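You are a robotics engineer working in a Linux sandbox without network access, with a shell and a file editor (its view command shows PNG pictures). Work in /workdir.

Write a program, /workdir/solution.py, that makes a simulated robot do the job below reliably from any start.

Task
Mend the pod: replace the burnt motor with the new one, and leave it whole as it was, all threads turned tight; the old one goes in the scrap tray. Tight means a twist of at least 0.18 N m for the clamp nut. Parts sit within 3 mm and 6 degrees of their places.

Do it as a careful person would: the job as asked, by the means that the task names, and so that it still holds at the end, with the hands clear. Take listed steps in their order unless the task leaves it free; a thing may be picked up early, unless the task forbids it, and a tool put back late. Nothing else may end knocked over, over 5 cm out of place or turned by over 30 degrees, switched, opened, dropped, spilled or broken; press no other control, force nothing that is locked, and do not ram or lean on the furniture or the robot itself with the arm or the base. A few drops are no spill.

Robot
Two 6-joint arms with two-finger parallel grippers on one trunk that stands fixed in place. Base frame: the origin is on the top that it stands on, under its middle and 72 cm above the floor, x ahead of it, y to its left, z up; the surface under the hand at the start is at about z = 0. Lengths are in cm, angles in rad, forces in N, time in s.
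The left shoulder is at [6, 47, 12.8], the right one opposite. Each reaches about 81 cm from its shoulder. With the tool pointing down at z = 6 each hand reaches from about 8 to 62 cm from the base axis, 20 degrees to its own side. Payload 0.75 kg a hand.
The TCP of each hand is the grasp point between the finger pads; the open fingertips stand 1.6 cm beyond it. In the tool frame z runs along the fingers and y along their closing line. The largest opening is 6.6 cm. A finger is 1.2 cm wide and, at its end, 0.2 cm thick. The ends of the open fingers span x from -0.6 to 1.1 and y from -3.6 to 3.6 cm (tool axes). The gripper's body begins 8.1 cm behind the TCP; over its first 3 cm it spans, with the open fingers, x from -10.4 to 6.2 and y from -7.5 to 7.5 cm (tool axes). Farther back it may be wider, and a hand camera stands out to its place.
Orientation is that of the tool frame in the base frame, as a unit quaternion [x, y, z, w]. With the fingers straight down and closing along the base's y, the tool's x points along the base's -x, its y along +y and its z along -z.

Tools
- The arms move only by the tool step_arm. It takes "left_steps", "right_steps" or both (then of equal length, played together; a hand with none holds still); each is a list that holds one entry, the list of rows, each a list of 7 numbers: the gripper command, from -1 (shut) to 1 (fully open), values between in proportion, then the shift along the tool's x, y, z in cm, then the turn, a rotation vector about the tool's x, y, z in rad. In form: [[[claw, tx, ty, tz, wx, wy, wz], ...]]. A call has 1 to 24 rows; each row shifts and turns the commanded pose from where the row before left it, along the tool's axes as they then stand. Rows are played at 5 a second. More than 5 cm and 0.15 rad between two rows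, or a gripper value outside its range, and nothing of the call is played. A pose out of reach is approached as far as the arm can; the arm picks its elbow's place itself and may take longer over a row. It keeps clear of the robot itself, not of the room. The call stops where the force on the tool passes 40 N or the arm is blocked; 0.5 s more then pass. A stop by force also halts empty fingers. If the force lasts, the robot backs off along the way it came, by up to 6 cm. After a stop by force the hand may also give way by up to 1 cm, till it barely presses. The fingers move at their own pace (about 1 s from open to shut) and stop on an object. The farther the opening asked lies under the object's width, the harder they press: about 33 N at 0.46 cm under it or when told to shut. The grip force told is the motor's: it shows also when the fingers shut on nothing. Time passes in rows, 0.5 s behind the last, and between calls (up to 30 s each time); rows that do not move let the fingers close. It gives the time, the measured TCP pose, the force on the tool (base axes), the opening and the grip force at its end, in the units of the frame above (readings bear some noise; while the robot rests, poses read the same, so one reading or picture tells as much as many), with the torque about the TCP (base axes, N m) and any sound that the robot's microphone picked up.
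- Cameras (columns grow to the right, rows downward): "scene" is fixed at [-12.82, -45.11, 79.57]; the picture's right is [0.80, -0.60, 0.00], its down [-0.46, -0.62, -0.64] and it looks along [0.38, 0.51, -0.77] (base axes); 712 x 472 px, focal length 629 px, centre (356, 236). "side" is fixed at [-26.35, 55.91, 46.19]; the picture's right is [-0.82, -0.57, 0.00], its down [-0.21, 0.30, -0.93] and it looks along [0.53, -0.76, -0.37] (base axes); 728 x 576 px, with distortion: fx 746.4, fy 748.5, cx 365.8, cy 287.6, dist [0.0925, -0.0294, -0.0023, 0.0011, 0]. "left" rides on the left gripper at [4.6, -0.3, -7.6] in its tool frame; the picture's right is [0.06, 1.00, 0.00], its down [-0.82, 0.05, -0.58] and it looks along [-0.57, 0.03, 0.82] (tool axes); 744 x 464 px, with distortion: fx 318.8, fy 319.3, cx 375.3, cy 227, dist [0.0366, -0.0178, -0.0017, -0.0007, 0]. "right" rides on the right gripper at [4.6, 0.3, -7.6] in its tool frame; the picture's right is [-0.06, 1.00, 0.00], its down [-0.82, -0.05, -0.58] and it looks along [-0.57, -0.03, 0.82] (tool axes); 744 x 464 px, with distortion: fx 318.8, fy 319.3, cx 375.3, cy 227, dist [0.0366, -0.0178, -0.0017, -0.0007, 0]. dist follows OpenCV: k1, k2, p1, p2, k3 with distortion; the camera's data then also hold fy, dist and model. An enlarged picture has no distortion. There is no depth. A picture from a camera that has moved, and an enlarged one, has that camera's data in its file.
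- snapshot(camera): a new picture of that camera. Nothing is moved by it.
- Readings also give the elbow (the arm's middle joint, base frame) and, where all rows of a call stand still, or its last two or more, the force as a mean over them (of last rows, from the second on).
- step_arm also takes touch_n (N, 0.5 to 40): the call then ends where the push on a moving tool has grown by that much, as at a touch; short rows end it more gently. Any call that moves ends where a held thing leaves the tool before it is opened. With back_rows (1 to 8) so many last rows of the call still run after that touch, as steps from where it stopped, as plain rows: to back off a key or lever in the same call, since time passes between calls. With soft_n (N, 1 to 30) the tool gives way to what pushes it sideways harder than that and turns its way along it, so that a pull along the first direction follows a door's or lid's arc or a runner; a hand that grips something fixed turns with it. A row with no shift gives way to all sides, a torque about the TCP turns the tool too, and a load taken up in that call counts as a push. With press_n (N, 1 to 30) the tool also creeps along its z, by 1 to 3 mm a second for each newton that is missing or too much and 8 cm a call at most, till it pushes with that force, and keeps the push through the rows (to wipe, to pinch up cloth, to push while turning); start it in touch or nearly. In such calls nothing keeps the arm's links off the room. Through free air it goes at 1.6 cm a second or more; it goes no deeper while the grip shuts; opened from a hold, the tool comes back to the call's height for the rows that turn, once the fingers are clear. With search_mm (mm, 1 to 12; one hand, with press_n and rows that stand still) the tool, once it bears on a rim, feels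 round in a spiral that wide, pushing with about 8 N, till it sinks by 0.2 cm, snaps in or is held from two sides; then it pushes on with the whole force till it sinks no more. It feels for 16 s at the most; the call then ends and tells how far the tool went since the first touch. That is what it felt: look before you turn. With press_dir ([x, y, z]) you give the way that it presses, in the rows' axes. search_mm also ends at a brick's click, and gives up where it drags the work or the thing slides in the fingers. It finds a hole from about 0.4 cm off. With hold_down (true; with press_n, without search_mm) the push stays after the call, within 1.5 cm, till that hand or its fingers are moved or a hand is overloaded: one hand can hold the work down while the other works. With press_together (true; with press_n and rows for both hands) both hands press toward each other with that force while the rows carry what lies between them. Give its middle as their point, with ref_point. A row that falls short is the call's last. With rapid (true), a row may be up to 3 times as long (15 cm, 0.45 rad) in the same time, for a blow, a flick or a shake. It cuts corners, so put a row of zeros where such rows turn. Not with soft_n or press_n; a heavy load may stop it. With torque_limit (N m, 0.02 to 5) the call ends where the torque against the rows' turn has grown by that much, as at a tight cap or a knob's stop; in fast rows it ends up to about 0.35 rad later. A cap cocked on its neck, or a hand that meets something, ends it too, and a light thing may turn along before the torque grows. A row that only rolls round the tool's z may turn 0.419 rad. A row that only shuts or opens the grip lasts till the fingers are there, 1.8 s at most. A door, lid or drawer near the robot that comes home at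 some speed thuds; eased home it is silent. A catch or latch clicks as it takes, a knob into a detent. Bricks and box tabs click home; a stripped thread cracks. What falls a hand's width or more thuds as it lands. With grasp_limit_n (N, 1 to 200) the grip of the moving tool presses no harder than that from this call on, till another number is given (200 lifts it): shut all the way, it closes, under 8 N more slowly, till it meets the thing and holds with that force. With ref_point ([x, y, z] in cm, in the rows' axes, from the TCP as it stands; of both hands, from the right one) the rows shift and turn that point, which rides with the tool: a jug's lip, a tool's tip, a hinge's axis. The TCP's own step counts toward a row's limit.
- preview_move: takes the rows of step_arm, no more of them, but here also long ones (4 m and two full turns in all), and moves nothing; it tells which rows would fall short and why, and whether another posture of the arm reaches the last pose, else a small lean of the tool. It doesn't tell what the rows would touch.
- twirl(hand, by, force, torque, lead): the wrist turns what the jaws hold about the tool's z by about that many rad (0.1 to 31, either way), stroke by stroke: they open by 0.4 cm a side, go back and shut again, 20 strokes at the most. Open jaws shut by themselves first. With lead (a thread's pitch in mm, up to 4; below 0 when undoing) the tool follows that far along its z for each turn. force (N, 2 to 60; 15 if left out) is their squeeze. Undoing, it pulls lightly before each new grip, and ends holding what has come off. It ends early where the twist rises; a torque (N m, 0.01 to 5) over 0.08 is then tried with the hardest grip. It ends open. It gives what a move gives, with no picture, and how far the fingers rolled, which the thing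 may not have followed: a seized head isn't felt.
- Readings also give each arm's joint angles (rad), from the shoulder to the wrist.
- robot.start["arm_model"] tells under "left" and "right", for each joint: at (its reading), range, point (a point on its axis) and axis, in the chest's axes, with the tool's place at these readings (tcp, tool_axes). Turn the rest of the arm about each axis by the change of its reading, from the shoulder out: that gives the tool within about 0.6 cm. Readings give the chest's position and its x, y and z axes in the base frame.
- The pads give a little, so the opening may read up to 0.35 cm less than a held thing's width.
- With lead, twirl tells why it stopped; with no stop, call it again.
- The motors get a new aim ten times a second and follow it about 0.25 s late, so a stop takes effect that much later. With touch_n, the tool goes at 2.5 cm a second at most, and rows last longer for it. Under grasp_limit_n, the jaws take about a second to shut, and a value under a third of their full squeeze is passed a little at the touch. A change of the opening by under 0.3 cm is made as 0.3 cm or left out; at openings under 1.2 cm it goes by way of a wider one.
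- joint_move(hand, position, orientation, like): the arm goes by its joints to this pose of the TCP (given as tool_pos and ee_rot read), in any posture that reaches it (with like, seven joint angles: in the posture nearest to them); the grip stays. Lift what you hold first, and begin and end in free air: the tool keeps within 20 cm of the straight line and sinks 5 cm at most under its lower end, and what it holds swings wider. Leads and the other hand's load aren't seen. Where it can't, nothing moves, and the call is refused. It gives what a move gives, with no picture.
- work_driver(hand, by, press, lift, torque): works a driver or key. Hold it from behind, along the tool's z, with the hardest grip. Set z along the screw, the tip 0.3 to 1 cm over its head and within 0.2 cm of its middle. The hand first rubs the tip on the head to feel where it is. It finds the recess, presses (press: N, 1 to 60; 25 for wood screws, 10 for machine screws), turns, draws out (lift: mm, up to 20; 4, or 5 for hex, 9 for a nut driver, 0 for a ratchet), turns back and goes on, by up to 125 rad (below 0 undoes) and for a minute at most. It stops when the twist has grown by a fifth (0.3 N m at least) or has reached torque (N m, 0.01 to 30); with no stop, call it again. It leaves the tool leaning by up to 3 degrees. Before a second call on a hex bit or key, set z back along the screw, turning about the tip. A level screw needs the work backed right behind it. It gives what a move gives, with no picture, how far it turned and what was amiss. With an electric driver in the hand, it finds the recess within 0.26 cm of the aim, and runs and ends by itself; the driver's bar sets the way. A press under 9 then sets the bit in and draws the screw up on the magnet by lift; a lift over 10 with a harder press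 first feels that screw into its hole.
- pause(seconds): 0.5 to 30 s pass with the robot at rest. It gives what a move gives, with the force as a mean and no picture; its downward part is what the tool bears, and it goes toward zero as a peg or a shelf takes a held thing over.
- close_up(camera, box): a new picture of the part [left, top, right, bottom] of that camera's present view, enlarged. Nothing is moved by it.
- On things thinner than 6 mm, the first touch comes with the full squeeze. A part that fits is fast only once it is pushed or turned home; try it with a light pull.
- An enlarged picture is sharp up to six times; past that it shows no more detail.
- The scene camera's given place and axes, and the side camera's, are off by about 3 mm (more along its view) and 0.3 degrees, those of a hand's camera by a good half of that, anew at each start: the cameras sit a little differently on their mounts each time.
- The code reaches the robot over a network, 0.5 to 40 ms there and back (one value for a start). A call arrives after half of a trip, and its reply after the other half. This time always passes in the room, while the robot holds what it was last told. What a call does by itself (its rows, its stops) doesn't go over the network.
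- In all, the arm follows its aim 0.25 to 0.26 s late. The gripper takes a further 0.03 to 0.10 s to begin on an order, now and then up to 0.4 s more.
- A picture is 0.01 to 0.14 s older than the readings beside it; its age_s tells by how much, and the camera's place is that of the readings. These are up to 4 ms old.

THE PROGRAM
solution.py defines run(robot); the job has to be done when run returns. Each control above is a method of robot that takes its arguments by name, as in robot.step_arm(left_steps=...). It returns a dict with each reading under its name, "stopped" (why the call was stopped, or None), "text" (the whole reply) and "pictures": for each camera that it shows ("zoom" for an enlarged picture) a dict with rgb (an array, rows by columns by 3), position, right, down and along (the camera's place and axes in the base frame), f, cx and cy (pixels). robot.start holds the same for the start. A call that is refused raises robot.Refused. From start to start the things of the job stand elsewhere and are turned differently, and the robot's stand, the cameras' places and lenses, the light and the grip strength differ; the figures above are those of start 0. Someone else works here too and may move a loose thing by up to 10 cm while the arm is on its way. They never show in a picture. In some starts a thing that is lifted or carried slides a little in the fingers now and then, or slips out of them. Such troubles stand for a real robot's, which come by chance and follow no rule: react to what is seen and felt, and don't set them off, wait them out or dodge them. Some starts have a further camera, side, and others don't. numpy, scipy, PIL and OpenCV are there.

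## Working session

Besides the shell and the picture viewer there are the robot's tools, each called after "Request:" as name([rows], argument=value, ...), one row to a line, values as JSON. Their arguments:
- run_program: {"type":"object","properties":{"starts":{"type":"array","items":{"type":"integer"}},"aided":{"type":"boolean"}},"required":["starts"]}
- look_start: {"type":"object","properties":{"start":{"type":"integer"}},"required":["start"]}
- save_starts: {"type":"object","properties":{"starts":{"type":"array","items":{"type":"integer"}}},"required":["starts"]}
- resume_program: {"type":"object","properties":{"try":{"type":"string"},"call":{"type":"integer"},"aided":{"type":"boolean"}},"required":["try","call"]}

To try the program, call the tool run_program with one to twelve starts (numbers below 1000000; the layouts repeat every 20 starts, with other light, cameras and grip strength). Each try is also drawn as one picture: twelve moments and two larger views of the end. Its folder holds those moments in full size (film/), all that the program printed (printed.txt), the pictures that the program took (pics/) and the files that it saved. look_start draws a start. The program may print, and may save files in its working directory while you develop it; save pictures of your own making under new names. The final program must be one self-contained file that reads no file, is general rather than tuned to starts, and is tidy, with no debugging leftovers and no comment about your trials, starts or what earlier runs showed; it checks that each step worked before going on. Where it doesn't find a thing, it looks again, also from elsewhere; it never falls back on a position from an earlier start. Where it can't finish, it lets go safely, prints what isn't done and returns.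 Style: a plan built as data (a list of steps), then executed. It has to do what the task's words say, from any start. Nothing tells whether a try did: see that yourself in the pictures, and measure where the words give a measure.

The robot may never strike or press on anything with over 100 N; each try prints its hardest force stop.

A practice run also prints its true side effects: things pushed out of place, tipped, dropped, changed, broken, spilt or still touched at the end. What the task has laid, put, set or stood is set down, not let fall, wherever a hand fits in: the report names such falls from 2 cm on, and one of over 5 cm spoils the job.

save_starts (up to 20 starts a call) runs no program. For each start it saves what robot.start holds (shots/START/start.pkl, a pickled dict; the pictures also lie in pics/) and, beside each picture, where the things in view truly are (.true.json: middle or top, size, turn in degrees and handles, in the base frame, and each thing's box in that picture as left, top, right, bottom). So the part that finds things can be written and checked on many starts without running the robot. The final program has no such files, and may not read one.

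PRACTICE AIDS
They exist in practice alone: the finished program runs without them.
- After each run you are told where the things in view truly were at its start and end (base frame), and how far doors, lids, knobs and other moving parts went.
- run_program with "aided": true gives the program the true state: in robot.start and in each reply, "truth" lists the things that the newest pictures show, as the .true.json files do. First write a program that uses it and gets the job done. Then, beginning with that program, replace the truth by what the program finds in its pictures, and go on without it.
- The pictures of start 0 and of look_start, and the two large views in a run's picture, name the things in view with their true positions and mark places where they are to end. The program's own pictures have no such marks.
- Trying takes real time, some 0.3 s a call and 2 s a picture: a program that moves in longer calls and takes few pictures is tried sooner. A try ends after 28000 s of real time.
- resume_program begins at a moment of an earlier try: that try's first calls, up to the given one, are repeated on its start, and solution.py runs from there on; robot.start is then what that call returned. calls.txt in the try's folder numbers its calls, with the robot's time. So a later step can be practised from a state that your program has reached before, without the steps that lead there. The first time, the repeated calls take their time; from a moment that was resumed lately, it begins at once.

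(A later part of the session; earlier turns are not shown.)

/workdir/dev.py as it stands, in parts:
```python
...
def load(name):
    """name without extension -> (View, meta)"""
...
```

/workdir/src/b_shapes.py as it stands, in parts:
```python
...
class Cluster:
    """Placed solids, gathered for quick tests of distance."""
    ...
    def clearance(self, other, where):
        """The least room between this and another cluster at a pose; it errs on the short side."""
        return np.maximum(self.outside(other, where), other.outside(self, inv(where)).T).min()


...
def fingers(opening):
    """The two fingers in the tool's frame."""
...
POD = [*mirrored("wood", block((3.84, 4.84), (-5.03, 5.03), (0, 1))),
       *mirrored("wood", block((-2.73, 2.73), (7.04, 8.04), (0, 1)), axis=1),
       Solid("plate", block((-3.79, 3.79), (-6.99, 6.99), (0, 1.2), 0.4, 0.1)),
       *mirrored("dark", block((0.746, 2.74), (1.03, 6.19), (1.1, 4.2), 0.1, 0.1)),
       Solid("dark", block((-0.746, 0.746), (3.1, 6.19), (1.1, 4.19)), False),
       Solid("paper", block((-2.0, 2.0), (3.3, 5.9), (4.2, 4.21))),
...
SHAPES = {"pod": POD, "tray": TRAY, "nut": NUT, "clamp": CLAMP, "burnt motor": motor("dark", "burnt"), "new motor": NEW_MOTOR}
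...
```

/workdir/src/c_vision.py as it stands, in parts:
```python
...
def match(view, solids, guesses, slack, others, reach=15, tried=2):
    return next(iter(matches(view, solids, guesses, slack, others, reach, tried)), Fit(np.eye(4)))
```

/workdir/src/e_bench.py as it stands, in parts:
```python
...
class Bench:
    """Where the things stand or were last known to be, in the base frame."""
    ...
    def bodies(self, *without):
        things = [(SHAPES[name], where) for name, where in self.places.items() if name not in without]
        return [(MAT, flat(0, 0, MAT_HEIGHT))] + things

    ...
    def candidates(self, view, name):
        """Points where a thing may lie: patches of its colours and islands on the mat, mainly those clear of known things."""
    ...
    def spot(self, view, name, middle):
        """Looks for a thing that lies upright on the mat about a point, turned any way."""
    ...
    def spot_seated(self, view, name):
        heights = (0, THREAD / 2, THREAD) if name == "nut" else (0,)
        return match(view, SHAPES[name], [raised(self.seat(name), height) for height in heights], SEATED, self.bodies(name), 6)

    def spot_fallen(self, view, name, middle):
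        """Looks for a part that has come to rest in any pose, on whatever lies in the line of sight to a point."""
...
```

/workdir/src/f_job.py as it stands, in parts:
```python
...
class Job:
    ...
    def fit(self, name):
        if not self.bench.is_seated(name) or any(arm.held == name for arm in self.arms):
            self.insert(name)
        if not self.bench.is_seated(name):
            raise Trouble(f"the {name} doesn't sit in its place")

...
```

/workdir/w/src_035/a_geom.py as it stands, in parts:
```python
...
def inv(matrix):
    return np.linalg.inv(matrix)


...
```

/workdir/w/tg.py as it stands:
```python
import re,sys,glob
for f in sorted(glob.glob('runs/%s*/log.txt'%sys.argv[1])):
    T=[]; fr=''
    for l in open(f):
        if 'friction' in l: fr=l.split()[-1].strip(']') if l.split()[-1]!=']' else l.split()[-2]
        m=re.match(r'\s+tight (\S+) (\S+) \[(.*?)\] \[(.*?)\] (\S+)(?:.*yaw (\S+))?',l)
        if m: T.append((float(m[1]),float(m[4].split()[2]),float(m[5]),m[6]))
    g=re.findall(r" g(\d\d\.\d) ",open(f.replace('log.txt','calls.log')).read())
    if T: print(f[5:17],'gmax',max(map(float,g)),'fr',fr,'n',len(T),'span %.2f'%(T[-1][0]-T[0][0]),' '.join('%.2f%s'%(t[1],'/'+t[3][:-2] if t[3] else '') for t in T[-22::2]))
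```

Request:
run_program(starts=[340,341,342,345,346,351,354,356,357,358,343,344], aided=true)

```text
start 340: the program ran to its end; ended at 790 s after 519 calls; force stops 0; side effects: none; picture: runs/036_start340/film.png
truly, at the start (base frame, cm): new motor middle [19.9, -24.5, 3.1], turned 0.0 degrees; motor clamp middle [23.7, -6.0, 6.3], turned -90.0 degrees; clamp nut middle [26.5, -6.0, 6.9], turned -90.0 degrees; burnt motor middle [23.7, -6.6, 4.5], turned -90.0 degrees; scrap tray top [23.2, 13.5, 2.4], turned -90.0 degrees; scrap tray middle [23.2, 13.5, 3.2], turned -90.0 degrees; drive pod base middle [25.7, -5.9, 5.4], turned -90.0 degrees; teal work board middle [27.7, -6.0, 1.5], turned -90.0 degrees; pod leaflet middle [54.4, -6.0, 13.3], turned -90.0 degrees
truly, at the end (base frame, cm): new motor middle [23.7, -6.6, 4.5], turned -91.0 degrees; motor clamp middle [23.7, -6.1, 6.3], turned -90.0 degrees; clamp nut middle [26.5, -6.0, 6.9], turned -127.0 degrees; burnt motor middle [23.4, 13.8, 3.5], turned -91.0 degrees; scrap tray top [23.2, 13.5, 2.4], turned -90.0 degrees; scrap tray middle [23.2, 13.5, 3.2], turned -90.0 degrees; drive pod base middle [25.7, -5.9, 5.4], turned -91.0 degrees; teal work board middle [27.7, -6.0, 1.5], turned -90.0 degrees; pod leaflet middle [54.4, -6.0, 13.3], turned -90.0 degrees
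DROP burnt motor at [-0.  -0.6  2.9]
Trouble: lay the burnt motor in the scrap tray: the burnt motor left the fingers
DROP burnt motor at [-0.5 19.3  1.4]
Trouble: lay the burnt motor in the scrap tray: the burnt motor left the fingers
DROP new motor at [-0.  -0.7  4.1]
Trouble: fit the new motor: the new motor left the fingers
DROP clamp at [ 0.  -0.1  6.1]
Trouble: fit the clamp: the clamp left the fingers
Done.

start 341: the program ran to its end; ended at 696 s after 557 calls; force stops 0; side effects: none; picture: runs/036_start341/film.png
truly, at the start (base frame, cm): new motor middle [29.9, -24.5, 3.1], turned 0.0 degrees; motor clamp middle [33.7, -6.0, 6.3], turned -90.0 degrees; clamp nut middle [36.5, -6.0, 6.9], turned -90.0 degrees; burnt motor middle [33.7, -6.6, 4.5], turned -90.0 degrees; scrap tray top [33.2, 13.5, 2.4], turned -90.0 degrees; scrap tray middle [33.2, 13.5, 3.2], turned -90.0 degrees; drive pod base middle [35.7, -5.9, 5.4], turned -90.0 degrees; teal work board middle [37.7, -6.0, 1.5], turned -90.0 degrees; pod leaflet middle [64.7, -6.3, 13.3], turned -90.0 degrees
truly, at the end (base frame, cm): new motor middle [33.7, -6.5, 4.5], turned -91.0 degrees; motor clamp middle [33.8, -6.0, 6.3], turned -91.0 degrees; clamp nut middle [36.5, -6.0, 6.9], turned -118.0 degrees; burnt motor middle [33.3, 13.6, 3.5], turned -90.0 degrees; scrap tray top [33.2, 13.5, 2.4], turned -90.0 degrees; scrap tray middle [33.2, 13.5, 3.2], turned -90.0 degrees; drive pod base middle [35.7, -5.8, 5.4], turned -91.0 degrees; teal work board middle [37.7, -6.0, 1.5], turned -90.0 degrees
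DROP burnt motor at [-0.6 19.5  1.2]
Trouble: lay the burnt motor in the scrap tray: regripped
Done.

start 342: the program ran to its end; ended at 1007 s after 658 calls; force stops 0; side effects: none; picture: runs/036_start342/film.png
truly, at the start (base frame, cm): new motor middle [19.9, -19.5, 3.1], turned 0.0 degrees; motor clamp middle [23.7, -1.0, 6.3], turned -90.0 degrees; clamp nut middle [26.5, -1.0, 6.9], turned -90.0 degrees; burnt motor middle [23.7, -1.6, 4.5], turned -90.0 degrees; scrap tray top [23.2, 18.5, 2.4], turned -90.0 degrees; scrap tray middle [23.2, 18.5, 3.2], turned -90.0 degrees; drive pod base middle [25.7, -0.9, 5.4], turned -90.0 degrees; teal work board middle [27.7, -1.0, 1.5], turned -90.0 degrees; pod leaflet middle [54.4, -1.0, 13.3], turned -90.0 degrees
truly, at the end (base frame, cm): new motor middle [23.7, -1.6, 4.5], turned -91.0 degrees; motor clamp middle [23.8, -1.1, 6.3], turned -91.0 degrees; clamp nut middle [26.5, -1.1, 6.9], turned -114.0 degrees; burnt motor middle [23.2, 18.4, 3.5], turned -90.0 degrees; scrap tray top [23.2, 18.5, 2.4], turned -90.0 degrees; scrap tray middle [23.2, 18.5, 3.2], turned -90.0 degrees; drive pod base middle [25.7, -0.9, 5.4], turned -91.0 degrees; teal work board middle [27.7, -1.0, 1.5], turned -90.0 degrees; pod leaflet middle [54.4, -1.0, 13.3], turned -90.0 degrees
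DROP clamp at [  0.8 -12.5   1.6]
Trouble: take the clamp off: the clamp left the fingers
Trouble: take the clamp off: the clamp lies where no hand can get at it
Trouble: fit the new motor: the new motor isn't seen where it should be
DROP new motor at [-0.  -0.5  2.8]
Trouble: fit the new motor: the new motor left the fingers
DROP clamp at [-0.  -0.1  5.1]
Trouble: fit the clamp: the clamp left the fingers
Trouble: fit the clamp: the clamp lies where no hand can get at it
DROP clamp at [ 0.  -0.   5.3]
Trouble: fit the clamp: the clamp left the fingers
Done.

start 345: the program ran to its end; ended at 900 s after 670 calls; force stops 0; side effects: none; picture: runs/036_start345/film.png
truly, at the start (base frame, cm): new motor middle [24.9, -14.5, 3.1], turned 0.0 degrees; motor clamp middle [28.7, 4.0, 6.3], turned -90.0 degrees; clamp nut middle [31.5, 4.0, 6.9], turned -90.0 degrees; burnt motor middle [28.7, 3.4, 4.5], turned -90.0 degrees; scrap tray top [28.2, 23.5, 2.4], turned -90.0 degrees; scrap tray middle [28.2, 23.5, 3.2], turned -90.0 degrees; drive pod base middle [30.7, 4.2, 5.4], turned -90.0 degrees; teal work board middle [32.7, 4.0, 1.5], turned -90.0 degrees; pod leaflet middle [59.4, 4.0, 13.3], turned -90.0 degrees
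truly, at the end (base frame, cm): new motor middle [28.7, 3.5, 4.5], turned -91.0 degrees; motor clamp middle [28.7, 4.0, 6.3], turned -90.0 degrees; clamp nut middle [31.5, 4.0, 6.9], turned -114.0 degrees; burnt motor middle [28.3, 23.5, 3.5], turned -90.0 degrees; scrap tray top [28.2, 23.5, 2.4], turned -90.0 degrees; scrap tray middle [28.2, 23.5, 3.2], turned -90.0 degrees; drive pod base middle [30.7, 4.1, 5.4], turned -91.0 degrees; teal work board middle [32.7, 4.0, 1.5], turned -90.0 degrees
DROP clamp at [-7.   8.3 -0.6]
Trouble: take the clamp off: regripped
Trouble: fit the new motor: the new motor left the fingers
DROP nut at [11.5  5.8  1.6]
Trouble: screw the clamp nut on: the nut left the fingers
DROP nut at [2.8 0.1 5. ]
Trouble: screw the clamp nut on: regripped
Done.

start 346: the program ran to its end; ended at 945 s after 686 calls; force stops 0; side effects: none; picture: runs/036_start346/film.png
truly, at the start (base frame, cm): new motor middle [24.9, -9.5, 3.1], turned 0.0 degrees; motor clamp middle [28.7, 9.0, 6.3], turned -90.0 degrees; clamp nut middle [31.5, 9.0, 6.9], turned -90.0 degrees; burnt motor middle [28.7, 8.4, 4.5], turned -90.0 degrees; scrap tray top [28.2, 28.5, 2.4], turned -90.0 degrees; drive pod base middle [30.7, 9.2, 5.4], turned -90.0 degrees; teal work board middle [32.7, 9.0, 1.5], turned -90.0 degrees; scrap tray middle [28.2, 28.5, 3.2], turned -90.0 degrees; pod leaflet middle [59.4, 9.0, 13.3], turned -90.0 degrees
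truly, at the end (base frame, cm): new motor middle [28.7, 8.4, 4.5], turned -91.0 degrees; motor clamp middle [28.7, 9.0, 6.3], turned -90.0 degrees; clamp nut middle [31.5, 9.0, 6.9], turned -119.0 degrees; burnt motor middle [28.3, 28.4, 3.5], turned -89.0 degrees; scrap tray top [28.2, 28.5, 2.4], turned -90.0 degrees; scrap tray middle [28.2, 28.5, 3.2], turned -90.0 degrees; drive pod base middle [30.7, 9.1, 5.4], turned -90.0 degrees; teal work board middle [32.7, 9.0, 1.5], turned -90.0 degrees; pod leaflet middle [59.4, 9.0, 13.3], turned -90.0 degrees
DROP nut at [10.  11.8  0.7]
Trouble: put the clamp nut aside: regripped
DROP clamp at [-0.  -0.   4.9]
Trouble: take the clamp off: the clamp left the fingers
DROP clamp at [0.1 0.1 5.4]
Trouble: take the clamp off: the clamp left the fingers
DROP burnt motor at [-0.1 -0.6  2.1]
Trouble: lay the burnt motor in the scrap tray: the burnt motor left the fingers
Trouble: lay the burnt motor in the scrap tray: the burnt motor left the fingers
Done.

start 351: the program ran to its end; ended at 787 s after 634 calls; force stops 0; side effects: none; picture: runs/036_start351/film.png
truly, at the start (base frame, cm): new motor middle [24.9, -19.5, 3.1], turned 0.0 degrees; motor clamp middle [28.7, -1.0, 6.3], turned -90.0 degrees; clamp nut middle [31.5, -1.0, 6.9], turned -90.0 degrees; burnt motor middle [28.7, -1.6, 4.5], turned -90.0 degrees; scrap tray top [28.2, 18.5, 2.4], turned -90.0 degrees; scrap tray middle [28.2, 18.5, 3.2], turned -90.0 degrees; drive pod base middle [30.7, -0.8, 5.4], turned -90.0 degrees; teal work board middle [32.7, -1.0, 1.5], turned -90.0 degrees; pod leaflet middle [59.4, -1.0, 13.3], turned -90.0 degrees
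truly, at the end (base frame, cm): new motor middle [28.7, -1.6, 4.5], turned -90.0 degrees; motor clamp middle [28.7, -1.0, 6.3], turned -90.0 degrees; clamp nut middle [31.5, -1.0, 6.9], turned 166.0 degrees; burnt motor middle [28.3, 18.5, 3.5], turned -90.0 degrees; scrap tray top [28.2, 18.5, 2.4], turned -90.0 degrees; scrap tray middle [28.2, 18.5, 3.2], turned -90.0 degrees; drive pod base middle [30.7, -0.9, 5.4], turned -91.0 degrees; teal work board middle [32.7, -1.0, 1.5], turned -90.0 degrees
DROP nut at [2.8 0.  5.3]
Trouble: unscrew the clamp nut: the nut left the fingers
Trouble: unscrew the clamp nut: the fingers have no hold of the nut
Done.

start 354: the program ran to its end; ended at 937 s after 668 calls; force stops 0; side effects: none; picture: runs/036_start354/film.png
truly, at the start (base frame, cm): new motor middle [19.9, -14.5, 3.1], turned 0.0 degrees; motor clamp middle [23.7, 4.0, 6.3], turned -90.0 degrees; clamp nut middle [26.5, 4.0, 6.9], turned -90.0 degrees; burnt motor middle [23.7, 3.4, 4.5], turned -90.0 degrees; scrap tray top [23.2, 23.5, 2.4], turned -90.0 degrees; drive pod base middle [25.7, 4.1, 5.4], turned -90.0 degrees; scrap tray middle [23.2, 23.5, 3.2], turned -90.0 degrees; pod leaflet middle [54.4, 4.0, 13.3], turned -90.0 degrees; teal work board middle [27.7, 4.0, 1.5], turned -90.0 degrees
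truly, at the end (base frame, cm): new motor middle [23.7, 3.5, 4.5], turned -90.0 degrees; motor clamp middle [23.7, 4.0, 6.3], turned -91.0 degrees; clamp nut middle [26.5, 4.0, 6.9], turned -131.0 degrees; burnt motor middle [24.0, 23.6, 3.5], turned -99.0 degrees; scrap tray top [23.2, 23.5, 2.4], turned -90.0 degrees; scrap tray middle [23.2, 23.5, 3.2], turned -90.0 degrees; drive pod base middle [25.7, 4.2, 5.4], turned -90.0 degrees; teal work board middle [27.7, 4.0, 1.5], turned -90.0 degrees; pod leaflet middle [54.4, 4.0, 13.3], turned -90.0 degrees
DROP burnt motor at [-0.1 -0.6  2.4]
Trouble: lay the burnt motor in the scrap tray: the burnt motor left the fingers
DROP burnt motor at [ 0.  19.5  2.5]
Trouble: lay the burnt motor in the scrap tray: the burnt motor left the fingers
DROP clamp at [11.3 13.1  0.8]
Trouble: fit the clamp: the clamp left the fingers
DROP nut at [13.   8.3  0.7]
Trouble: screw the clamp nut on: the nut left the fingers
Done.

start 356: the program ran to its end; ended at 982 s after 697 calls; force stops 0; side effects: none; picture: runs/036_start356/film.png
truly, at the start (base frame, cm): new motor middle [24.9, -24.5, 3.1], turned 0.0 degrees; motor clamp middle [28.7, -6.0, 6.3], turned -90.0 degrees; clamp nut middle [31.5, -6.0, 6.9], turned -90.0 degrees; burnt motor middle [28.7, -6.6, 4.5], turned -90.0 degrees; scrap tray top [28.2, 13.5, 2.4], turned -90.0 degrees; drive pod base middle [30.7, -5.8, 5.4], turned -90.0 degrees; scrap tray middle [28.2, 13.5, 3.2], turned -90.0 degrees; teal work board middle [32.7, -6.0, 1.5], turned -90.0 degrees; pod leaflet middle [59.4, -6.0, 13.3], turned -90.0 degrees
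truly, at the end (base frame, cm): new motor middle [28.7, -6.6, 4.5], turned -90.0 degrees; motor clamp middle [28.7, -6.1, 6.3], turned -90.0 degrees; clamp nut middle [31.5, -6.0, 6.9], turned -98.0 degrees; burnt motor middle [28.4, 13.5, 3.5], turned -90.0 degrees; scrap tray top [28.2, 13.5, 2.4], turned -90.0 degrees; scrap tray middle [28.2, 13.5, 3.2], turned -90.0 degrees; drive pod base middle [30.7, -5.9, 5.4], turned -90.0 degrees; teal work board middle [32.7, -6.0, 1.5], turned -90.0 degrees; pod leaflet middle [59.4, -6.0, 13.3], turned -90.0 degrees
DROP nut at [ 9.  -7.8  1.4]
Trouble: put the clamp nut aside: the nut left the fingers
DROP new motor at [-7.8 -5.9  1.6]
Trouble: fit the new motor: the new motor left the fingers
DROP new motor at [-0.1 -0.6  2.8]
Trouble: fit the new motor: the new motor left the fingers
DROP clamp at [-0.1 -0.   6.2]
Trouble: fit the clamp: the clamp left the fingers
Trouble: fit the clamp: the clamp leaves the fingers no way down
Trouble: screw the clamp nut on: the nut left the fingers
Done.

start 357: the program ran to its end; ended at 1582 s after 1024 calls; force stops 0; side effects: none; picture: runs/036_start357/film.png
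truly, at the start (base frame, cm): new motor middle [29.9, -19.5, 3.1], turned 0.0 degrees; motor clamp middle [33.7, -1.0, 6.3], turned -90.0 degrees; clamp nut middle [36.5, -1.0, 6.9], turned -90.0 degrees; burnt motor middle [33.7, -1.6, 4.5], turned -90.0 degrees; scrap tray top [33.2, 18.5, 2.4], turned -90.0 degrees; scrap tray middle [33.2, 18.5, 3.2], turned -90.0 degrees; drive pod base middle [35.7, -0.8, 5.4], turned -90.0 degrees; teal work board middle [37.7, -1.0, 1.5], turned -90.0 degrees; pod leaflet middle [64.4, -1.0, 13.3], turned -90.0 degrees
truly, at the end (base frame, cm): new motor middle [33.7, -1.6, 4.5], turned -91.0 degrees; motor clamp middle [33.8, -1.0, 6.3], turned -91.0 degrees; clamp nut middle [36.5, -1.0, 6.9], turned -89.0 degrees; burnt motor middle [33.8, 19.2, 3.5], turned -124.0 degrees; scrap tray top [33.2, 18.5, 2.4], turned -90.0 degrees; scrap tray middle [33.2, 18.5, 3.2], turned -90.0 degrees; drive pod base middle [35.7, -0.9, 5.4], turned -90.0 degrees; teal work board middle [37.7, -1.0, 1.5], turned -90.0 degrees
DROP burnt motor at [-0.  -0.6  2. ]
Trouble: lay the burnt motor in the scrap tray: the burnt motor left the fingers
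DROP burnt motor at [-4.  10.4  3.8]
Trouble: lay the burnt motor in the scrap tray: the burnt motor left the fingers
DROP burnt motor at [-0.4 19.5  2. ]
Trouble: lay the burnt motor in the scrap tray: the burnt motor left the fingers
Trouble: fit the new motor: the new motor left the fingers
DROP new motor at [-1.  -5.5  4.2]
Trouble: fit the new motor: the new motor left the fingers
Trouble: fit the new motor: the new motor left the fingers
Trouble: screw the clamp nut on: the nut left the fingers
Done.

start 358: the program ran to its end; ended at 1018 s after 731 calls; force stops 0; side effects: none; picture: runs/036_start358/film.png
truly, at the start (base frame, cm): new motor middle [29.9, -19.5, 3.1], turned 0.0 degrees; motor clamp middle [33.7, -1.0, 6.3], turned -90.0 degrees; clamp nut middle [36.5, -1.0, 6.9], turned -90.0 degrees; burnt motor middle [33.7, -1.6, 4.5], turned -90.0 degrees; scrap tray top [33.2, 18.5, 2.4], turned -90.0 degrees; scrap tray middle [33.2, 18.5, 3.2], turned -90.0 degrees; drive pod base middle [35.7, -0.8, 5.4], turned -90.0 degrees; teal work board middle [37.7, -1.0, 1.5], turned -90.0 degrees; pod leaflet middle [64.4, -1.0, 13.3], turned -90.0 degrees
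truly, at the end (base frame, cm): new motor middle [33.7, -1.5, 4.5], turned -90.0 degrees; motor clamp middle [33.7, -1.0, 6.3], turned -91.0 degrees; clamp nut middle [36.5, -1.0, 6.9], turned -89.0 degrees; burnt motor middle [33.3, 18.3, 3.5], turned -87.0 degrees; scrap tray top [33.2, 18.6, 2.4], turned -90.0 degrees; scrap tray middle [33.2, 18.6, 3.2], turned -90.0 degrees; drive pod base middle [35.7, -0.8, 5.4], turned -90.0 degrees; teal work board middle [37.7, -1.0, 1.5], turned -90.0 degrees
DROP clamp at [0.  0.1 5.3]
Trouble: take the clamp off: the clamp left the fingers
DROP burnt motor at [-7.7 -2.8  2.1]
Trouble: lay the burnt motor in the scrap tray: the burnt motor left the fingers
DROP burnt motor at [-5.2 10.9  3. ]
Trouble: lay the burnt motor in the scrap tray: the burnt motor left the fingers
DROP burnt motor at [-0.7 19.2  0.4]
Trouble: lay the burnt motor in the scrap tray: regripped
Done.

start 343: the program ran to its end; ended at 954 s after 720 calls; force stops 0; side effects: none; picture: runs/036_start343/film.png
truly, at the start (base frame, cm): new motor middle [19.9, -19.5, 3.1], turned 0.0 degrees; motor clamp middle [23.7, -1.0, 6.3], turned -90.0 degrees; clamp nut middle [26.5, -1.0, 6.9], turned -90.0 degrees; burnt motor middle [23.7, -1.6, 4.5], turned -90.0 degrees; scrap tray top [23.2, 18.5, 2.4], turned -90.0 degrees; scrap tray middle [23.2, 18.5, 3.2], turned -90.0 degrees; drive pod base middle [25.7, -0.9, 5.4], turned -90.0 degrees; teal work board middle [27.7, -1.0, 1.5], turned -90.0 degrees; pod leaflet middle [54.4, -1.0, 13.3], turned -90.0 degrees
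truly, at the end (base frame, cm): new motor middle [23.7, -1.6, 4.5], turned -90.0 degrees; motor clamp middle [23.8, -1.0, 6.3], turned -91.0 degrees; clamp nut middle [26.5, -1.0, 6.9], turned -137.0 degrees; burnt motor middle [23.2, 18.5, 3.5], turned -90.0 degrees; scrap tray top [23.2, 18.5, 2.4], turned -90.0 degrees; scrap tray middle [23.2, 18.5, 3.2], turned -90.0 degrees; drive pod base middle [25.7, -0.9, 5.4], turned -91.0 degrees; teal work board middle [27.7, -1.0, 1.5], turned -90.0 degrees; pod leaflet middle [54.4, -1.0, 13.3], turned -90.0 degrees
DROP nut at [ 8.  -9.3  1.1]
Trouble: put the clamp nut aside: the nut left the fingers
DROP clamp at [ 0.1 -0.   3.9]
Trouble: take the clamp off: regripped
DROP clamp at [ 4.3 -2.4  6.2]
Trouble: take the clamp off: the clamp left the fingers
DROP clamp at [ 3.3 -2.8  3. ]
Trouble: take the clamp off: the clamp left the fingers
Done.

start 344: the program ran to its end; ended at 916 s after 706 calls; force stops 0; side effects: none; picture: runs/036_start344/film.png
truly, at the start (base frame, cm): new motor middle [19.9, -24.5, 3.1], turned 0.0 degrees; motor clamp middle [23.7, -6.0, 6.3], turned -90.0 degrees; clamp nut middle [26.5, -6.0, 6.9], turned -90.0 degrees; burnt motor middle [23.7, -6.6, 4.5], turned -90.0 degrees; scrap tray top [23.2, 13.5, 2.4], turned -90.0 degrees; drive pod base middle [25.7, -5.9, 5.4], turned -90.0 degrees; scrap tray middle [23.2, 13.5, 3.2], turned -90.0 degrees; teal work board middle [27.7, -6.0, 1.5], turned -90.0 degrees; pod leaflet middle [54.4, -6.0, 13.3], turned -90.0 degrees
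truly, at the end (base frame, cm): new motor middle [23.7, -6.6, 4.5], turned -90.0 degrees; motor clamp middle [23.8, -6.0, 6.3], turned -91.0 degrees; clamp nut middle [26.5, -6.0, 6.9], turned -128.0 degrees; burnt motor middle [23.3, 13.5, 3.5], turned -89.0 degrees; scrap tray top [23.2, 13.5, 2.4], turned -90.0 degrees; scrap tray middle [23.2, 13.5, 3.2], turned -90.0 degrees; drive pod base middle [25.7, -5.9, 5.4], turned -91.0 degrees; teal work board middle [27.7, -6.0, 1.5], turned -90.0 degrees; pod leaflet middle [54.4, -6.0, 13.3], turned -90.0 degrees
DROP clamp at [ 10.  -10.5   0.3]
Trouble: take the clamp off: regripped
DROP clamp at [ 10.1 -10.4   0.5]
Trouble: take the clamp off: regripped
DROP new motor at [ -5.2 -13.1   1.7]
Trouble: fit the new motor: the new motor left the fingers
Trouble: fit the new motor: the new motor isn't seen where it should be
DROP new motor at [ -4.7 -11.5   0.2]
Trouble: fit the new motor: regripped
Done.
```

```bash
cd /workdir; python3 w/tg.py 036; grep -n -B12 -A14 "no hand can get" runs/036_start342/log.txt | grep -v glide | cut -c1-220
```

```text
036_start340 gmax 33.6 fr  n 10 span 0.17 0.16/-29 0.23/-31 0.30/-33 0.30/-35 0.33/-36
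036_start341 gmax 33.7 fr  n 22 span 0.48 0.03/-19 0.32/-24 0.29/-25 0.25/-25 0.20/-26 0.16/-26 0.16/-26 0.16/-26 0.25/-27 0.25/-27 0.40/-27
036_start342 gmax 33.7 fr  n 22 span 0.40 0.19/-20 0.27/-21 0.26/-22 0.21/-22 0.19/-22 0.16/-23 0.14/-23 0.21/-23 0.23/-23 0.30/-24 0.35/-24
036_start343 gmax 34.0 fr  n 18 span 0.33 0.16/-39 0.24/-41 0.27/-42 0.22/-43 0.27/-43 0.22/-43 0.25/-44 0.29/-45 0.36/-46
036_start344 gmax 33.8 fr  n 12 span 0.21 0.16/-30 0.25/-32 0.28/-34 0.31/-35 0.27/-37 0.32/-37
036_start345 gmax 33.8 fr  n 22 span 0.41 0.17/-16 0.28/-18 0.26/-20 0.24/-20 0.20/-21 0.12/-21 0.15/-21 0.19/-21 0.26/-22 0.30/-22 0.27/-23
036_start346 gmax 33.7 fr  n 11 span 0.18 0.11/-20 0.19/-22 0.22/-24 0.29/-26 0.33/-28 0.33/-29
036_start351 gmax 33.8 fr  n 11 span 0.19 0.16/263 0.18/262 0.23/260 0.30/258 0.34/257 0.34/256
036_start354 gmax 33.7 fr  n 16 span 0.29 0.19/-33 0.24/-34 0.23/-35 0.23/-35 0.28/-36 0.28/-37 0.27/-38 0.35/-40
036_start356 gmax 33.8 fr  n 26 span 0.49 0.30/-3 0.32/-4 0.31/-4 0.28/-5 0.21/-5 0.21/-5 0.22/-6 0.28/-6 0.29/-6 0.31/-7 0.40/-7
036_start357 gmax 33.8 fr  n 15 span 0.34 0.07/11 0.20/6 0.22/6 0.27/5 0.30/4 0.30/3 0.34/2 0.36/0
036_start358 gmax 33.8 fr  n 17 span 0.32 0.16/9 0.22/7 0.21/6 0.23/5 0.20/5 0.21/5 0.27/3 0.33/2 0.35/1
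118-   spot clamp right p167 ['0.80/97', '0.77/89', '0.04/3', '0.12/8', '0.81/95', '0.83/92', '0.85/111', '0.00/0', '0.15/12', '0.87/105', '0.88/100', '0.03/3', '0.00/0']
119-     fallen ['0.76/90 room 0.2 tilt 2', '0.78/93 room 0.2 tilt 2', '0.78/92 room 0.2 tilt 2', '0.79/93 room 0.2 tilt 2', '0.78/92 room 0.2 tilt 2', '0.76/90 room 0.2 tilt 2']
120-     fallen ['0.78/91 room 0.2 tilt 2', '0.79/94 room 0.2 tilt 1', '0.78/91 room 0.2 tilt 2', '0.78/92 room 0.2 tilt 2', '0.79/94 room 0.2 tilt 2', '0.78/90 room 0.2 tilt 2']
121-     fallen ['0.76/22 room -0.8 tilt 135', '0.69/20 room -0.8 tilt 135', '0.76/13 room -1.2 tilt 128', '0.82/14 room -1.3 tilt 128', '0.81/21 room -0.8 tilt 134', '0.67/18 room -1.5 tilt 59']
122-     fallen ['0.83/101 room -0.0 tilt 1', '0.81/97 room 0.1 tilt 1', '0.87/105 room -0.1 tilt 1', '0.82/99 room 0.0 tilt 1', '0.83/99 room 0.0 tilt 1', '0.82/99 room 0.0 tilt 1']
123-     fallen ['0.81/98 room 0.0 tilt 1', '0.82/99 room 0.0 tilt 1', '0.82/99 room 0.0 tilt 1', '0.91/85 room -0.7 tilt 178', '0.92/83 room -0.6 tilt 178', '0.92/87 room -0.7 tilt 178']
124-     fallen ['0.82/98 room 0.0 tilt 1', '0.82/99 room 0.0 tilt 1', '0.82/99 room -0.0 tilt 1', '0.81/97 room 0.0 tilt 1', '0.81/98 room 0.0 tilt 1', '0.90/84 room -0.7 tilt 177']
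125-     fallen ['0.51/46 room -0.7 tilt 96', '0.51/49 room -0.4 tilt 95', '0.49/34 room -1.2 tilt 58', '0.26/15 room -1.3 tilt 131', '0.35/13 room -1.5 tilt 125', '0.21/20 room -0.5 tilt 147']
126-     fallen ['0.87/104 room 0.1 tilt 2', '0.88/103 room 0.1 tilt 2', '0.87/103 room 0.1 tilt 2', '0.87/104 room 0.1 tilt 2', '0.85/101 room 0.1 tilt 2', '0.87/105 room 0.1 tilt 2']
127-     fallen ['0.88/102 room -0.5 tilt 16', '0.86/102 room 0.1 tilt 2', '0.87/104 room 0.1 tilt 2', '0.88/105 room 0.1 tilt 2', '0.88/104 room -0.4 tilt 15', '0.92/85 room -0.8 tilt 149']
128-     fallen ['0.95/18 room -0.9 tilt 126', '0.47/17 room -1.4 tilt 60', '0.83/15 room -0.9 tilt 126', '1.00/17 room -1.0 tilt 126', '0.93/13 room -1.2 tilt 122', '0.82/14 room -1.1 tilt 117']
129-   LOCATE clamp [  0.92 -12.33   0.86] yaw -5 tilt 149 true [  0.9 -12.5   0.7] yaw 0.0 tilt 0
130:Trouble: take the clamp off: the clamp lies where no hand can get at it
131-   travel off [ 0.09 -0.09 -0.11]
132-   look p171 r 0.87/321 tcp [  0.9  -12.39  10.73] yaw 101 err [-0.28 -0.77 -0.02] [-0.16  0.25 -0.23] w 6.59
133-   spot clamp right p171 ['0.75/88', '0.77/90', '0.00/0', '0.14/12']
134-   travel off [-0.05  0.06  0.08]
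135-   look p174 r 0.77/115 tcp [  0.86 -12.16  11.24] yaw -138 err [-0.31 -0.67  0.13] [-0.83 -0.42  0.17] w 6.59
136-   spot clamp right p174 ['0.75/88', '0.77/90', '0.00/0', '0.14/12', '0.84/100', '0.80/90', '0.81/100', '0.21/11', '0.55/11']
137-   travel off [-0.04 -0.07 -0.34]
138-   look p178 r 0.97/160 tcp [  0.95 -12.38  10.74] yaw -20 err [-0.25 -0.64  0.22] [-1.03  0.51 -0.42] w 6.59
139-   spot clamp right p178 ['0.75/88', '0.77/90', '0.00/0', '0.14/12', '0.84/100', '0.80/90', '0.81/100', '0.21/11', '0.55/11', '1.00/126', '1.00/110', '0.12/7', '0.23/11']
140-   LOCATE clamp [  0.87 -12.52   0.  ] yaw -0 tilt 0 true [  0.9 -12.5   0.7] yaw 0.0 tilt 0
141-== step 4 lay the burnt motor in the scrap tray (call 178, 290 s, real 280 s)
142-  take burnt motor left width 2.8 cost 0.75 lean 0 askew 0
143-   travel off [ 0.06 -0.16  0.33]
144-   travel off [ 0.08  0.29 -0.45]
--
290-   travel off [ 0.01  0.07 -0.12]
291-   look p366 r 0.88/349 tcp [ 0.17  0.07 10.88] yaw -11 err [-0.09 -0.76 -0.  ] [-0.58  0.75 -0.06] w 6.59
292-   spot clamp right p366 ['0.00/0', '0.33/44', '0.00/0', '0.75/79', '0.00/0', '0.42/41', '0.03/3', '0.65/66', '0.52/14', '0.01/1', '0.74/87']
293-     fallen ['0.93/98 room -0.9 tilt 15', '0.93/90 room -1.0 tilt 166', '0.93/90 room -0.9 tilt 167', '0.92/89 room -1.0 tilt 167', '0.93/90 room -0.9 tilt 166', '0.92/89 room -1.0 tilt 166']
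294-     fallen ['0.38/47 room -0.0 tilt 36', '0.45/44 room -0.9 tilt 40', '0.38/47 room -0.0 tilt 36', '0.43/46 room -0.6 tilt 42', '0.43/40 room -1.2 tilt 40', '0.42/41 room -1.2 tilt 40']
295-     fallen ['0.36/14 room -1.9 tilt 119', '0.33/23 room -2.2 tilt 51', '0.31/22 room -2.2 tilt 51', '0.54/22 room -2.3 tilt 136', '0.45/21 room -1.2 tilt 135', '0.43/18 room -2.2 tilt 120']
296-     fallen ['0.63/68 room -0.7 tilt 135', '0.87/95 room -0.3 tilt 135', '0.61/67 room -0.8 tilt 132', '0.62/66 room -0.8 tilt 141', '0.55/66 room -0.4 tilt 144', '0.50/68 room -0.8 tilt 45']
297-     fallen ['0.69/24 room -1.6 tilt 44', '0.69/24 room -1.6 tilt 44', '0.63/29 room -1.2 tilt 38', '0.63/29 room -1.2 tilt 38', '0.49/42 room -0.5 tilt 145', '0.47/44 room -0.5 tilt 36']
298-     fallen ['0.68/17 room -0.9 tilt 132', '0.80/12 room -1.3 tilt 129', '0.82/14 room -1.2 tilt 123', '0.68/13 room -0.9 tilt 130', '0.33/14 room -1.3 tilt 44', '0.25/15 room -1.3 tilt 45']
299-     fallen ['0.82/93 room -1.0 tilt 12', '0.80/90 room -1.0 tilt 11', '0.81/92 room -1.0 tilt 11', '0.82/94 room -1.0 tilt 11', '0.81/91 room -1.0 tilt 12', '0.80/90 room -1.0 tilt 11']
300-     fallen ['0.72/18 room -0.8 tilt 139', '0.62/16 room -1.5 tilt 53', '0.67/18 room -0.8 tilt 139', '0.65/13 room -1.1 tilt 130', '0.61/14 room -1.0 tilt 133', '0.68/19 room -1.4 tilt 55']
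301-   LOCATE clamp [-0.05  0.37  5.07] yaw 7 tilt 135 true [ 0.  -0.1  4.7] yaw 0.0 tilt 12
302:Trouble: fit the clamp: the clamp lies where no hand can get at it
303-   travel off [-0.05  0.14  0.04]
304-   look p369 r 0.89/330 tcp [-0.19  0.59 11.02] yaw 29 err [-0.16 -0.71 -0.04] [-0.8   0.3  -0.39] w 6.59
305-   spot clamp right p369 ['0.00/0', '0.00/0', '0.67/68']
306-   travel off [-0.15  0.01 -0.32]
307-   look p372 r 0.84/271 tcp [-0.24  0.34 10.72] yaw 149 err [-0.22 -0.74 -0.  ] [-0.9   0.05  0.14] w 6.59
308-   spot clamp right p372 ['0.00/0', '0.00/0', '0.67/68', '0.00/0', '0.03/1', '0.72/74']
309-   travel off [0.09 0.08 0.12]
310-   look p376 r 0.87/317 tcp [ 0.03  0.36 11.11] yaw -91 err [-0.24 -0.85 -0.02] [-0.38 -0.18 -0.09] w 6.59
311-   spot clamp right p376 ['0.00/0', '0.00/0', '0.67/68', '0.00/0', '0.03/1', '0.72/74', '0.00/0', '0.33/41', '0.33/14', '0.80/66']
312-     fallen ['1.00/105 room -1.0 tilt 11', '1.00/104 room -1.0 tilt 11', '1.00/104 room -1.0 tilt 11', '0.99/103 room -1.0 tilt 11', '1.00/105 room -1.0 tilt 11', '0.99/103 room -1.0 tilt 11']
313-     fallen ['0.38/20 room -1.8 tilt 80', '0.36/19 room -1.0 tilt 66', '0.33/23 room -0.9 tilt 81', '0.33/18 room -1.8 tilt 98', '0.28/10 room -2.3 tilt 57', '0.28/12 room -0.9 tilt 148']
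314-     fallen ['0.95/106 room -1.0 tilt 12', '0.86/89 room -0.8 tilt 167', '0.87/90 room -0.8 tilt 165', '0.87/90 room -0.9 tilt 166', '0.86/89 room -0.8 tilt 165', '0.62/71 room 0.1 tilt 147']
315-     fallen ['0.54/44 room -0.5 tilt 148', '0.38/36 room -0.9 tilt 47', '0.41/39 room -0.8 tilt 46', '0.39/30 room -1.0 tilt 127', '0.45/30 room -0.6 tilt 129', '0.41/32 room -0.6 tilt 95']
316-     fallen ['1.00/109 room -1.0 tilt 10', '1.00/109 room -1.0 tilt 10', '0.99/108 room -1.0 tilt 10', '1.00/109 room -1.0 tilt 10', '1.00/109 room -1.0 tilt 10', '1.00/109 room -1.0 tilt 10']
```

```bash
cd /workdir; sed -n 317,345p runs/036_start342/log.txt | grep -v glide | cut -c1-200; ls -t w/*.py | head -40; grep -l spot_fallen w/*.py; cat w/dbg.py | head -80
```

```text
     fallen ['0.38/44 room -0.1 tilt 36', '0.42/43 room -0.9 tilt 41', '0.40/36 room -1.2 tilt 40', '0.40/36 room -1.2 tilt 40', '0.36/43 room -0.1 tilt 35', '0.41/42 room -1.0 tilt 41']
     fallen ['0.57/24 room -0.9 tilt 106', '0.41/21 room -0.7 tilt 122', '0.49/35 room -0.1 tilt 41', '0.46/31 room 0.0 tilt 139', '0.46/32 room -0.0 tilt 127', '0.43/29 room -0.6 tilt 113']
   LOCATE clamp [-0.03 -0.09  4.69] yaw -18 tilt 165 true [ 0.  -0.1  4.7] yaw 0.0 tilt 12
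  take clamp right width 2.0 cost 6.00 lean 14 askew 179
   travel off [-0.09 -0.07  0.29]
   look p380 r 0.78/215 tcp [-0.43 -0.25  8.46] yaw -180 err [-0.15 -0.68  0.  ] [-1.02  0.1  -0.09] w 2.77
   sight clamp 0.94/99 moved [ 0.    0.05 -0.06] [-2.16  1.38 -0.07] in pod [-0.03 -0.04  4.63] [-166.89   -0.26   -1.54] | true [ 0.  -0.1  4.7] yaw 0.0 tilt 12
   look p382 r 0.79/214 tcp [-0.44 -0.77  7.38] yaw -180 err [-0.14 -0.7  -0.  ] [-1.04  0.04  0.  ] w 2.77
   sight clamp 0.83/106 moved [ 0.01  0.01 -0.03] [-0.52  0.37  0.25] in pod [-0.02 -0.03  4.6 ] [-167.41   -0.58   -0.95] | true [ 0.  -0.1  4.7] yaw 0.0 tilt 12
   settled [-0.01  0.02 -0.09]
  set down clamp [  7.05 -18.55   1.61] tilt 128 lean 52
   rise 0.77 [-0.7 -0.2 -2.4]
   travel off [-0.1   0.34 -0.13]
   look p404 r 0.95/52 tcp [  7.2  -19.01   3.66] yaw -135 err [-0.14 -0.7  -0.  ] [-1.04  0.04  0.  ] w 1.92
   sight clamp 0.94/117 moved [-0.03  0.03  0.04] [-1.39 -0.89 -0.  ] in pod [  6.93 -18.18   3.06] [-120.29  -50.41   23.69] | true [  7.2 -18.3   3.4] yaw 47.0 tilt 53
w/reg.py
w/gl.py
w/nutflip.py
w/o3.py
w/ed.py
w/ring3.py
w/ring.py
w/ring_data.py
w/nm.py
w/un.py
w/nh.py
w/pics.py
w/final_033.py
w/unused.py
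w/t1.py
w/tg.py
w/tr1.py
w/cal2.py
w/cal1.py
w/l6.py
w/l5.py
w/l4.py
w/l3.py
w/l2.py
w/c4.py
w/flip.py
w/o2.py
w/s1.py
w/l1.py
w/drop.py
w/off.py
w/dbg.py
w/x3.py
w/c2.py
w/o1.py
w/c_vision_v1.py
w/ev.py
w/x2.py
w/crop.py
w/x1.py
w/final_033.py

# ---- development logging
import pickle as _pickle, time as _time, os as _os
np.set_printoptions(precision=2, suppress=True, linewidth=250)
import builtins as _b
_out = open('log.txt', 'w')
def print(*a):
    _b.print(*a, file=_out, flush=True)
    if not str(a[0]).startswith((' ', '==')): _b.print(*a)
class Spy:
    def __init__(self, robot):
        self._r = robot; self.Refused = robot.Refused; self.n = 0; self.pic = None; self.start = robot.start; self.state = None
        self.truth = {}; self.note(robot.start); self.last = robot.start
        self.log = open('calls.log', 'w'); self.t0 = _time.time()
    def note(self, r):
        for t in r.get('truth') or []:
            if 'centre' in t: self.truth[t['name']] = t
    def true(self, name):
        key = {'nut': 'clamp nut', 'clamp': 'motor clamp', 'tray': 'scrap tray'}.get(name, name)
        t, p = self.truth.get(key), self.truth.get('teal work board')
        if not t or not p: return ''
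        return 'true %s yaw %s tilt %s' % (np.round(np.array(t['centre']) - p['centre'] + (4, 0, -0.5), 1), t['yaw'] + 90, t['tilt'])
    def __getattr__(self, name):
        f = getattr(self._r, name)
        def call(**kw):
            r = f(**kw); self.n += 1
            short = {k: (v if not k.endswith('_steps') else '%d rows g%.2f sum %s' % (len(v[0]), v[0][-1][0], np.round(np.sum(v[0], 0)[1:], 3))) for k, v in kw.items()}
            side = kw.get('hand') or ('left' if 'left_steps' in kw else 'right')
            line = '%d %s %s' % (self.n, name, short)
            if 'time_s' in r:
                self.last = r
                extra = [l for l in r['text'].split('\n') if not l.startswith(('left_', 'right_', 'chest', 'time_s', 'left joints', 'right joints'))]
                line += '\n      t%.1f p%s F%s T%s w%s g%s q%s stop=%s %s' % (r['time_s'], r[side + '_tool_pos'], r[side + '_contact_force'], r[side + '_wrist_torque'], r[side + '_grip_width'], r[side + '_grip_force'], r[side + '_joint angles'], r['stopped'], extra)
                extra = [l for l in extra if 'changed by as much' not in l and 'stops so far' not in l and 'head pan' not in l]
                if extra: print('  [%d %s] %s' % (self.n, name, extra))
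            if r.get('pictures'):
                self.pic = self.n
                for c, p in r['pictures'].items():
                    cv2.imwrite('p%04d.png' % self.n, p['rgb'][:, :, ::-1])
                    _pickle.dump(dict(pic={k: v for k, v in p.items() if k != 'rgb'}, cam=kw.get('camera'), truth=r.get('truth')), open('p%04d.pkl' % self.n, 'wb'))
            self.note(r)
            self.log.write(line + '\n'); self.log.flush()
            return r
        return call
    def keep(self, **data):
        name = 'p%04d.pkl' % self.pic
        d = _pickle.load(open(name, 'rb')); d.update(data); _pickle.dump(d, open(name, 'wb'))
    def checkpoint(self, job, number, title):
        print('== step %d %s (call %d, %.0f s, real %.0f s)' % (number, title, self.n, self.last.get('time_s', 0), _time.time() - self.t0))
```

```bash
cd /workdir; cat w/l6.py; echo ------; cat w/l4.py; echo -----; cat w/off.py; nproc; for r in runs/0[23]*; do [ -f $r/log.txt ] && echo -n "$(echo $r | cut -c6-8) "; done | tr ' ' '\n' | uniq -c | tr '\n' ' '; grep -c "fallen" runs/0[23]*/log.txt | grep -v ":0" | wc -l
```

```text
exec(open('/workdir/dev.py').read().replace("exec(compile(open(_f).read(), _f, 'exec'))","exec(compile(open(_f).read().replace('    best = max(trials, key=strokes)','    best = max(trials, key=strokes); S.append(40*strokes(best))'), _f, 'exec'))").replace("import glob,","S=[]\nimport glob,"))
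import re
for lg in sorted(glob.glob('runs/02[6-8]*/log.txt')):
    run=os.path.dirname(lg); L=open(lg).read().split('\n'); seen=0
    for i,l in enumerate(L):
        m=re.match(r' +look p(\d+) .* w 6',l)
        if not m or not any('spot new motor' in x for x in L[i+1:i+3]) or seen>3: continue
        v,d=load('%s/p%04d'%(run,int(m.group(1)))); t=[t for t in d['truth'] or [] if t['name']=='new motor' and 'tilt' in t]
        if not t or 15<t[0]['tilt']<165: continue
        b=Bench(); b.places=dict(d['places']); b.board=d['board']; v.pose=d['pose']; v.foreground=[(fingers(d['opening']),inv(d['mount']))]
        fits=[b.spot(v,'new motor',c) for c in b.candidates(v,'new motor')]+[b.spot_seated(v,'new motor')]; f=max(fits,key=lambda f:f.share*(f.count>30))
        if f.share<0.6 or f.count<=30: continue
        r=rolled_to_label(v,f.where); seen+=1
        print(run[5:],m.group(1),'true',t[0]['tilt'],'%.2f/%d'%(f.share,f.count),'score %.2f tilt %.0f scale %.0f'%(S[-1],np.degrees(tilt_of(r)),v.scale(f.where[:3,3])))
------
exec(open('/workdir/dev.py').read())
pos=[];neg=[]; ims=[]
for f in sorted(glob.glob('runs/02[5-8]*/p*.pkl')):
    d=pickle.load(open(f,'rb'))
    if d.get('part',[0])[0]!='new motor' or not d.get('truth'): continue
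    t=[t for t in d['truth'] if t['name']=='new motor' and 'tilt' in t]
    if not t or (norm(d['part'][1][:3,3]-d['guess'][:3,3])<0.02 and d['slack'][0]>1): continue
    v,d=load(f[:-4]); v.pose=d['pose']; w=d['part'][1]; best=None
    for roll in np.radians(np.arange(0,360,3)):
        tr=w@pose((0,0,1.1),(0,roll,0))@pose((0,0,-1.1)); s=v.pose[:3,3]-tr[:3,3]
        if tr[:3,2]@s/norm(s)<0.25: continue
        L=sample(v.tones, v.pixels(place(inv(v.pose)@tr,LABEL))); l=L[...,0]
        st=np.abs(np.diff(l[:3])).sum(1).mean(); sc=st-10*l[3:].std()-3*np.abs(np.diff(l[3:])).sum(1).mean()
        if best is None or sc>best[0]: best=(sc,st,l[3:].std(),l[3:].mean()-np.median(v.tones[v.mat()][:,0]),l[3:].mean()-l[:3].mean(),np.abs(np.diff(l[3:])).sum(1).mean(),np.degrees(tilt_of(tr)),t[0]['tilt'])
    if t[0]['tilt']<50 and best[0]<0.6: print(f, d['held'], np.round(best,2))
    if t[0]['tilt']<50: pos.append(best)
    elif t[0]['tilt']>105 and abs(best[6]-t[0]['tilt'])>25: neg.append(best)
pos,neg=np.array(pos),np.array(neg); print(len(pos),len(neg))
print(np.percentile(pos,[0,1,3,10,50,100],axis=0)); print(neg[np.argsort(-neg[:,0])][:3])
-----
# offline harness: a Job without a robot
import glob, pickle, json, os, time
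for _f in sorted(glob.glob('/workdir/src/[a-f]_*.py')):
    exec(compile(open(_f).read(), _f, 'exec'))
np.set_printoptions(precision=2, suppress=True, linewidth=200)
class Fake:
    def __init__(self, s): self.start = pickle.load(open('/workdir/shots/%d/start.pkl' % s, 'rb'))
def job_at(s):
    job = Job(Fake(s))
    tr = {t['name']: t for t in json.load(open('/workdir/shots/%d/pics/000_scene.true.json' % s))['things'] if 'centre' in t}
    pod = flat(*tr['motor clamp']['centre'][:2], 2)
    job.places.update({'pod': pod, 'tray': pod @ flat(-.5, 19.5, 0), 'new motor': pod @ flat(-3.8, -18.5, 0, np.pi / 2)})
    for p in ('nut', 'clamp', 'burnt motor'): job.places[p] = job.bench.seat(p)
    job.bench.board = (pod[:2, 3] + [(-12.5, -31), (20.5, -31), (20.5, 31), (-12.5, 31)]).astype(np.float32)
    return job
LAYOUTS = [0, 1, 2, 5, 6, 11, 14, 16, 17]
2
      1 024      12 025      10 026       8 027       4 028      12 029      12 030      12 031      12 032       3 034       6 035      12 036 30
```

```bash
cd /workdir; cat > w/fe.py <<'E'
# collects all fits of the locate events in which the fallen search ran
exec(open('/workdir/dev.py').read().replace("open(_f).read()","open(_f).read().replace('return [fit for fit in fits if -0.9 < things.clearance(shape, fit.where) < 0.7]','return fits')"))
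import re,sys,builtins
print=lambda *a,**k:None
part=int(sys.argv[1]); out=[]; k=0
for lg in sorted(glob.glob('runs/0[23]*/log.txt')):
    run=os.path.dirname(lg); L=open(lg).read().split('\n')
    for i,l in enumerate(L):
        m=re.match(r' +LOCATE (nut|clamp|burnt motor|new motor) .*true \[(.*)\] yaw (\S+) tilt (\S+)',l)
        if not m or 'fallen' not in L[i-1]: continue
        name=m.group(1); pics=[]
        for x in L[max(0,i-45):i][::-1]:
            mm=re.match(r' +spot %s (left|right) p(\d+)'%name,x)
            if mm: pics.append(int(mm.group(2)))
            if len(pics)==3 or 'LOCATE' in x or x.startswith('Trouble'): break
        k+=1
        if len(pics)<3 or k%2!=part: continue
        ev=dict(run=run,name=name,true=np.array(m.group(2).split(),float),yaw=float(m.group(3)),tilt=float(m.group(4)),fits=[],pics=pics)
        try:
          for n in pics:
            v,d=load('%s/p%04d'%(run,n)); b=Bench(); b.places=dict(d['places']); b.board=d['board']; v.pose=d['pose']; v.foreground=[(fingers(d['opening']),inv(d['mount']))]
            shape=Cluster([(SHAPES[name],np.eye(4))]); A=Cluster(b.bodies(name))
            B=Cluster([([s for s in g if not (g is POD and s.colour=='steel')],w) for g,w in b.bodies(name)])
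            fits=[('seat',b.spot_seated(v,name))]
            for c in b.candidates(v,name):
                fits.append(('up',b.spot(v,name,c))); fits+=[('fall',f) for f in b.spot_fallen(v,name,c)]
            for kind,f in fits:
                if f.share>0.5: ev['fits'].append(dict(kind=kind,pic=n,share=f.share,count=f.count,where=inv(b.places['pod'])@f.where,a=A.clearance(shape,f.where),b=B.clearance(shape,f.where)))
        except Exception as e: builtins.print(run,pics,repr(e)); continue
        out.append(ev)
pickle.dump(out,open('w/fe%d.pkl'%part,'wb')); builtins.print(len(out))
E
export OMP_NUM_THREADS=1; (python3 w/fe.py 0 & python3 w/fe.py 1; wait) 2>&1 | tail
```

```text
Still running in the background as job /tmp/bash_jobs.1000/51496c39e1d2 (pid 11615).
```

```bash
cd /workdir; ls -la w/fe*.pkl; cat /tmp/bash_jobs.1000/51496c39e1d2/stdout; ps aux | grep fe.py | head -3; cat runs/0[23]*/log.txt | grep -B1 LOCATE | grep -c fallen
```

```text
-rw-r--r-- 1 agent agent 172047 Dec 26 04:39 w/fe1.pkl
agent    11841  0.0  0.0   4320  2668 ?        S    04:40   0:00 grep fe.py
80
```

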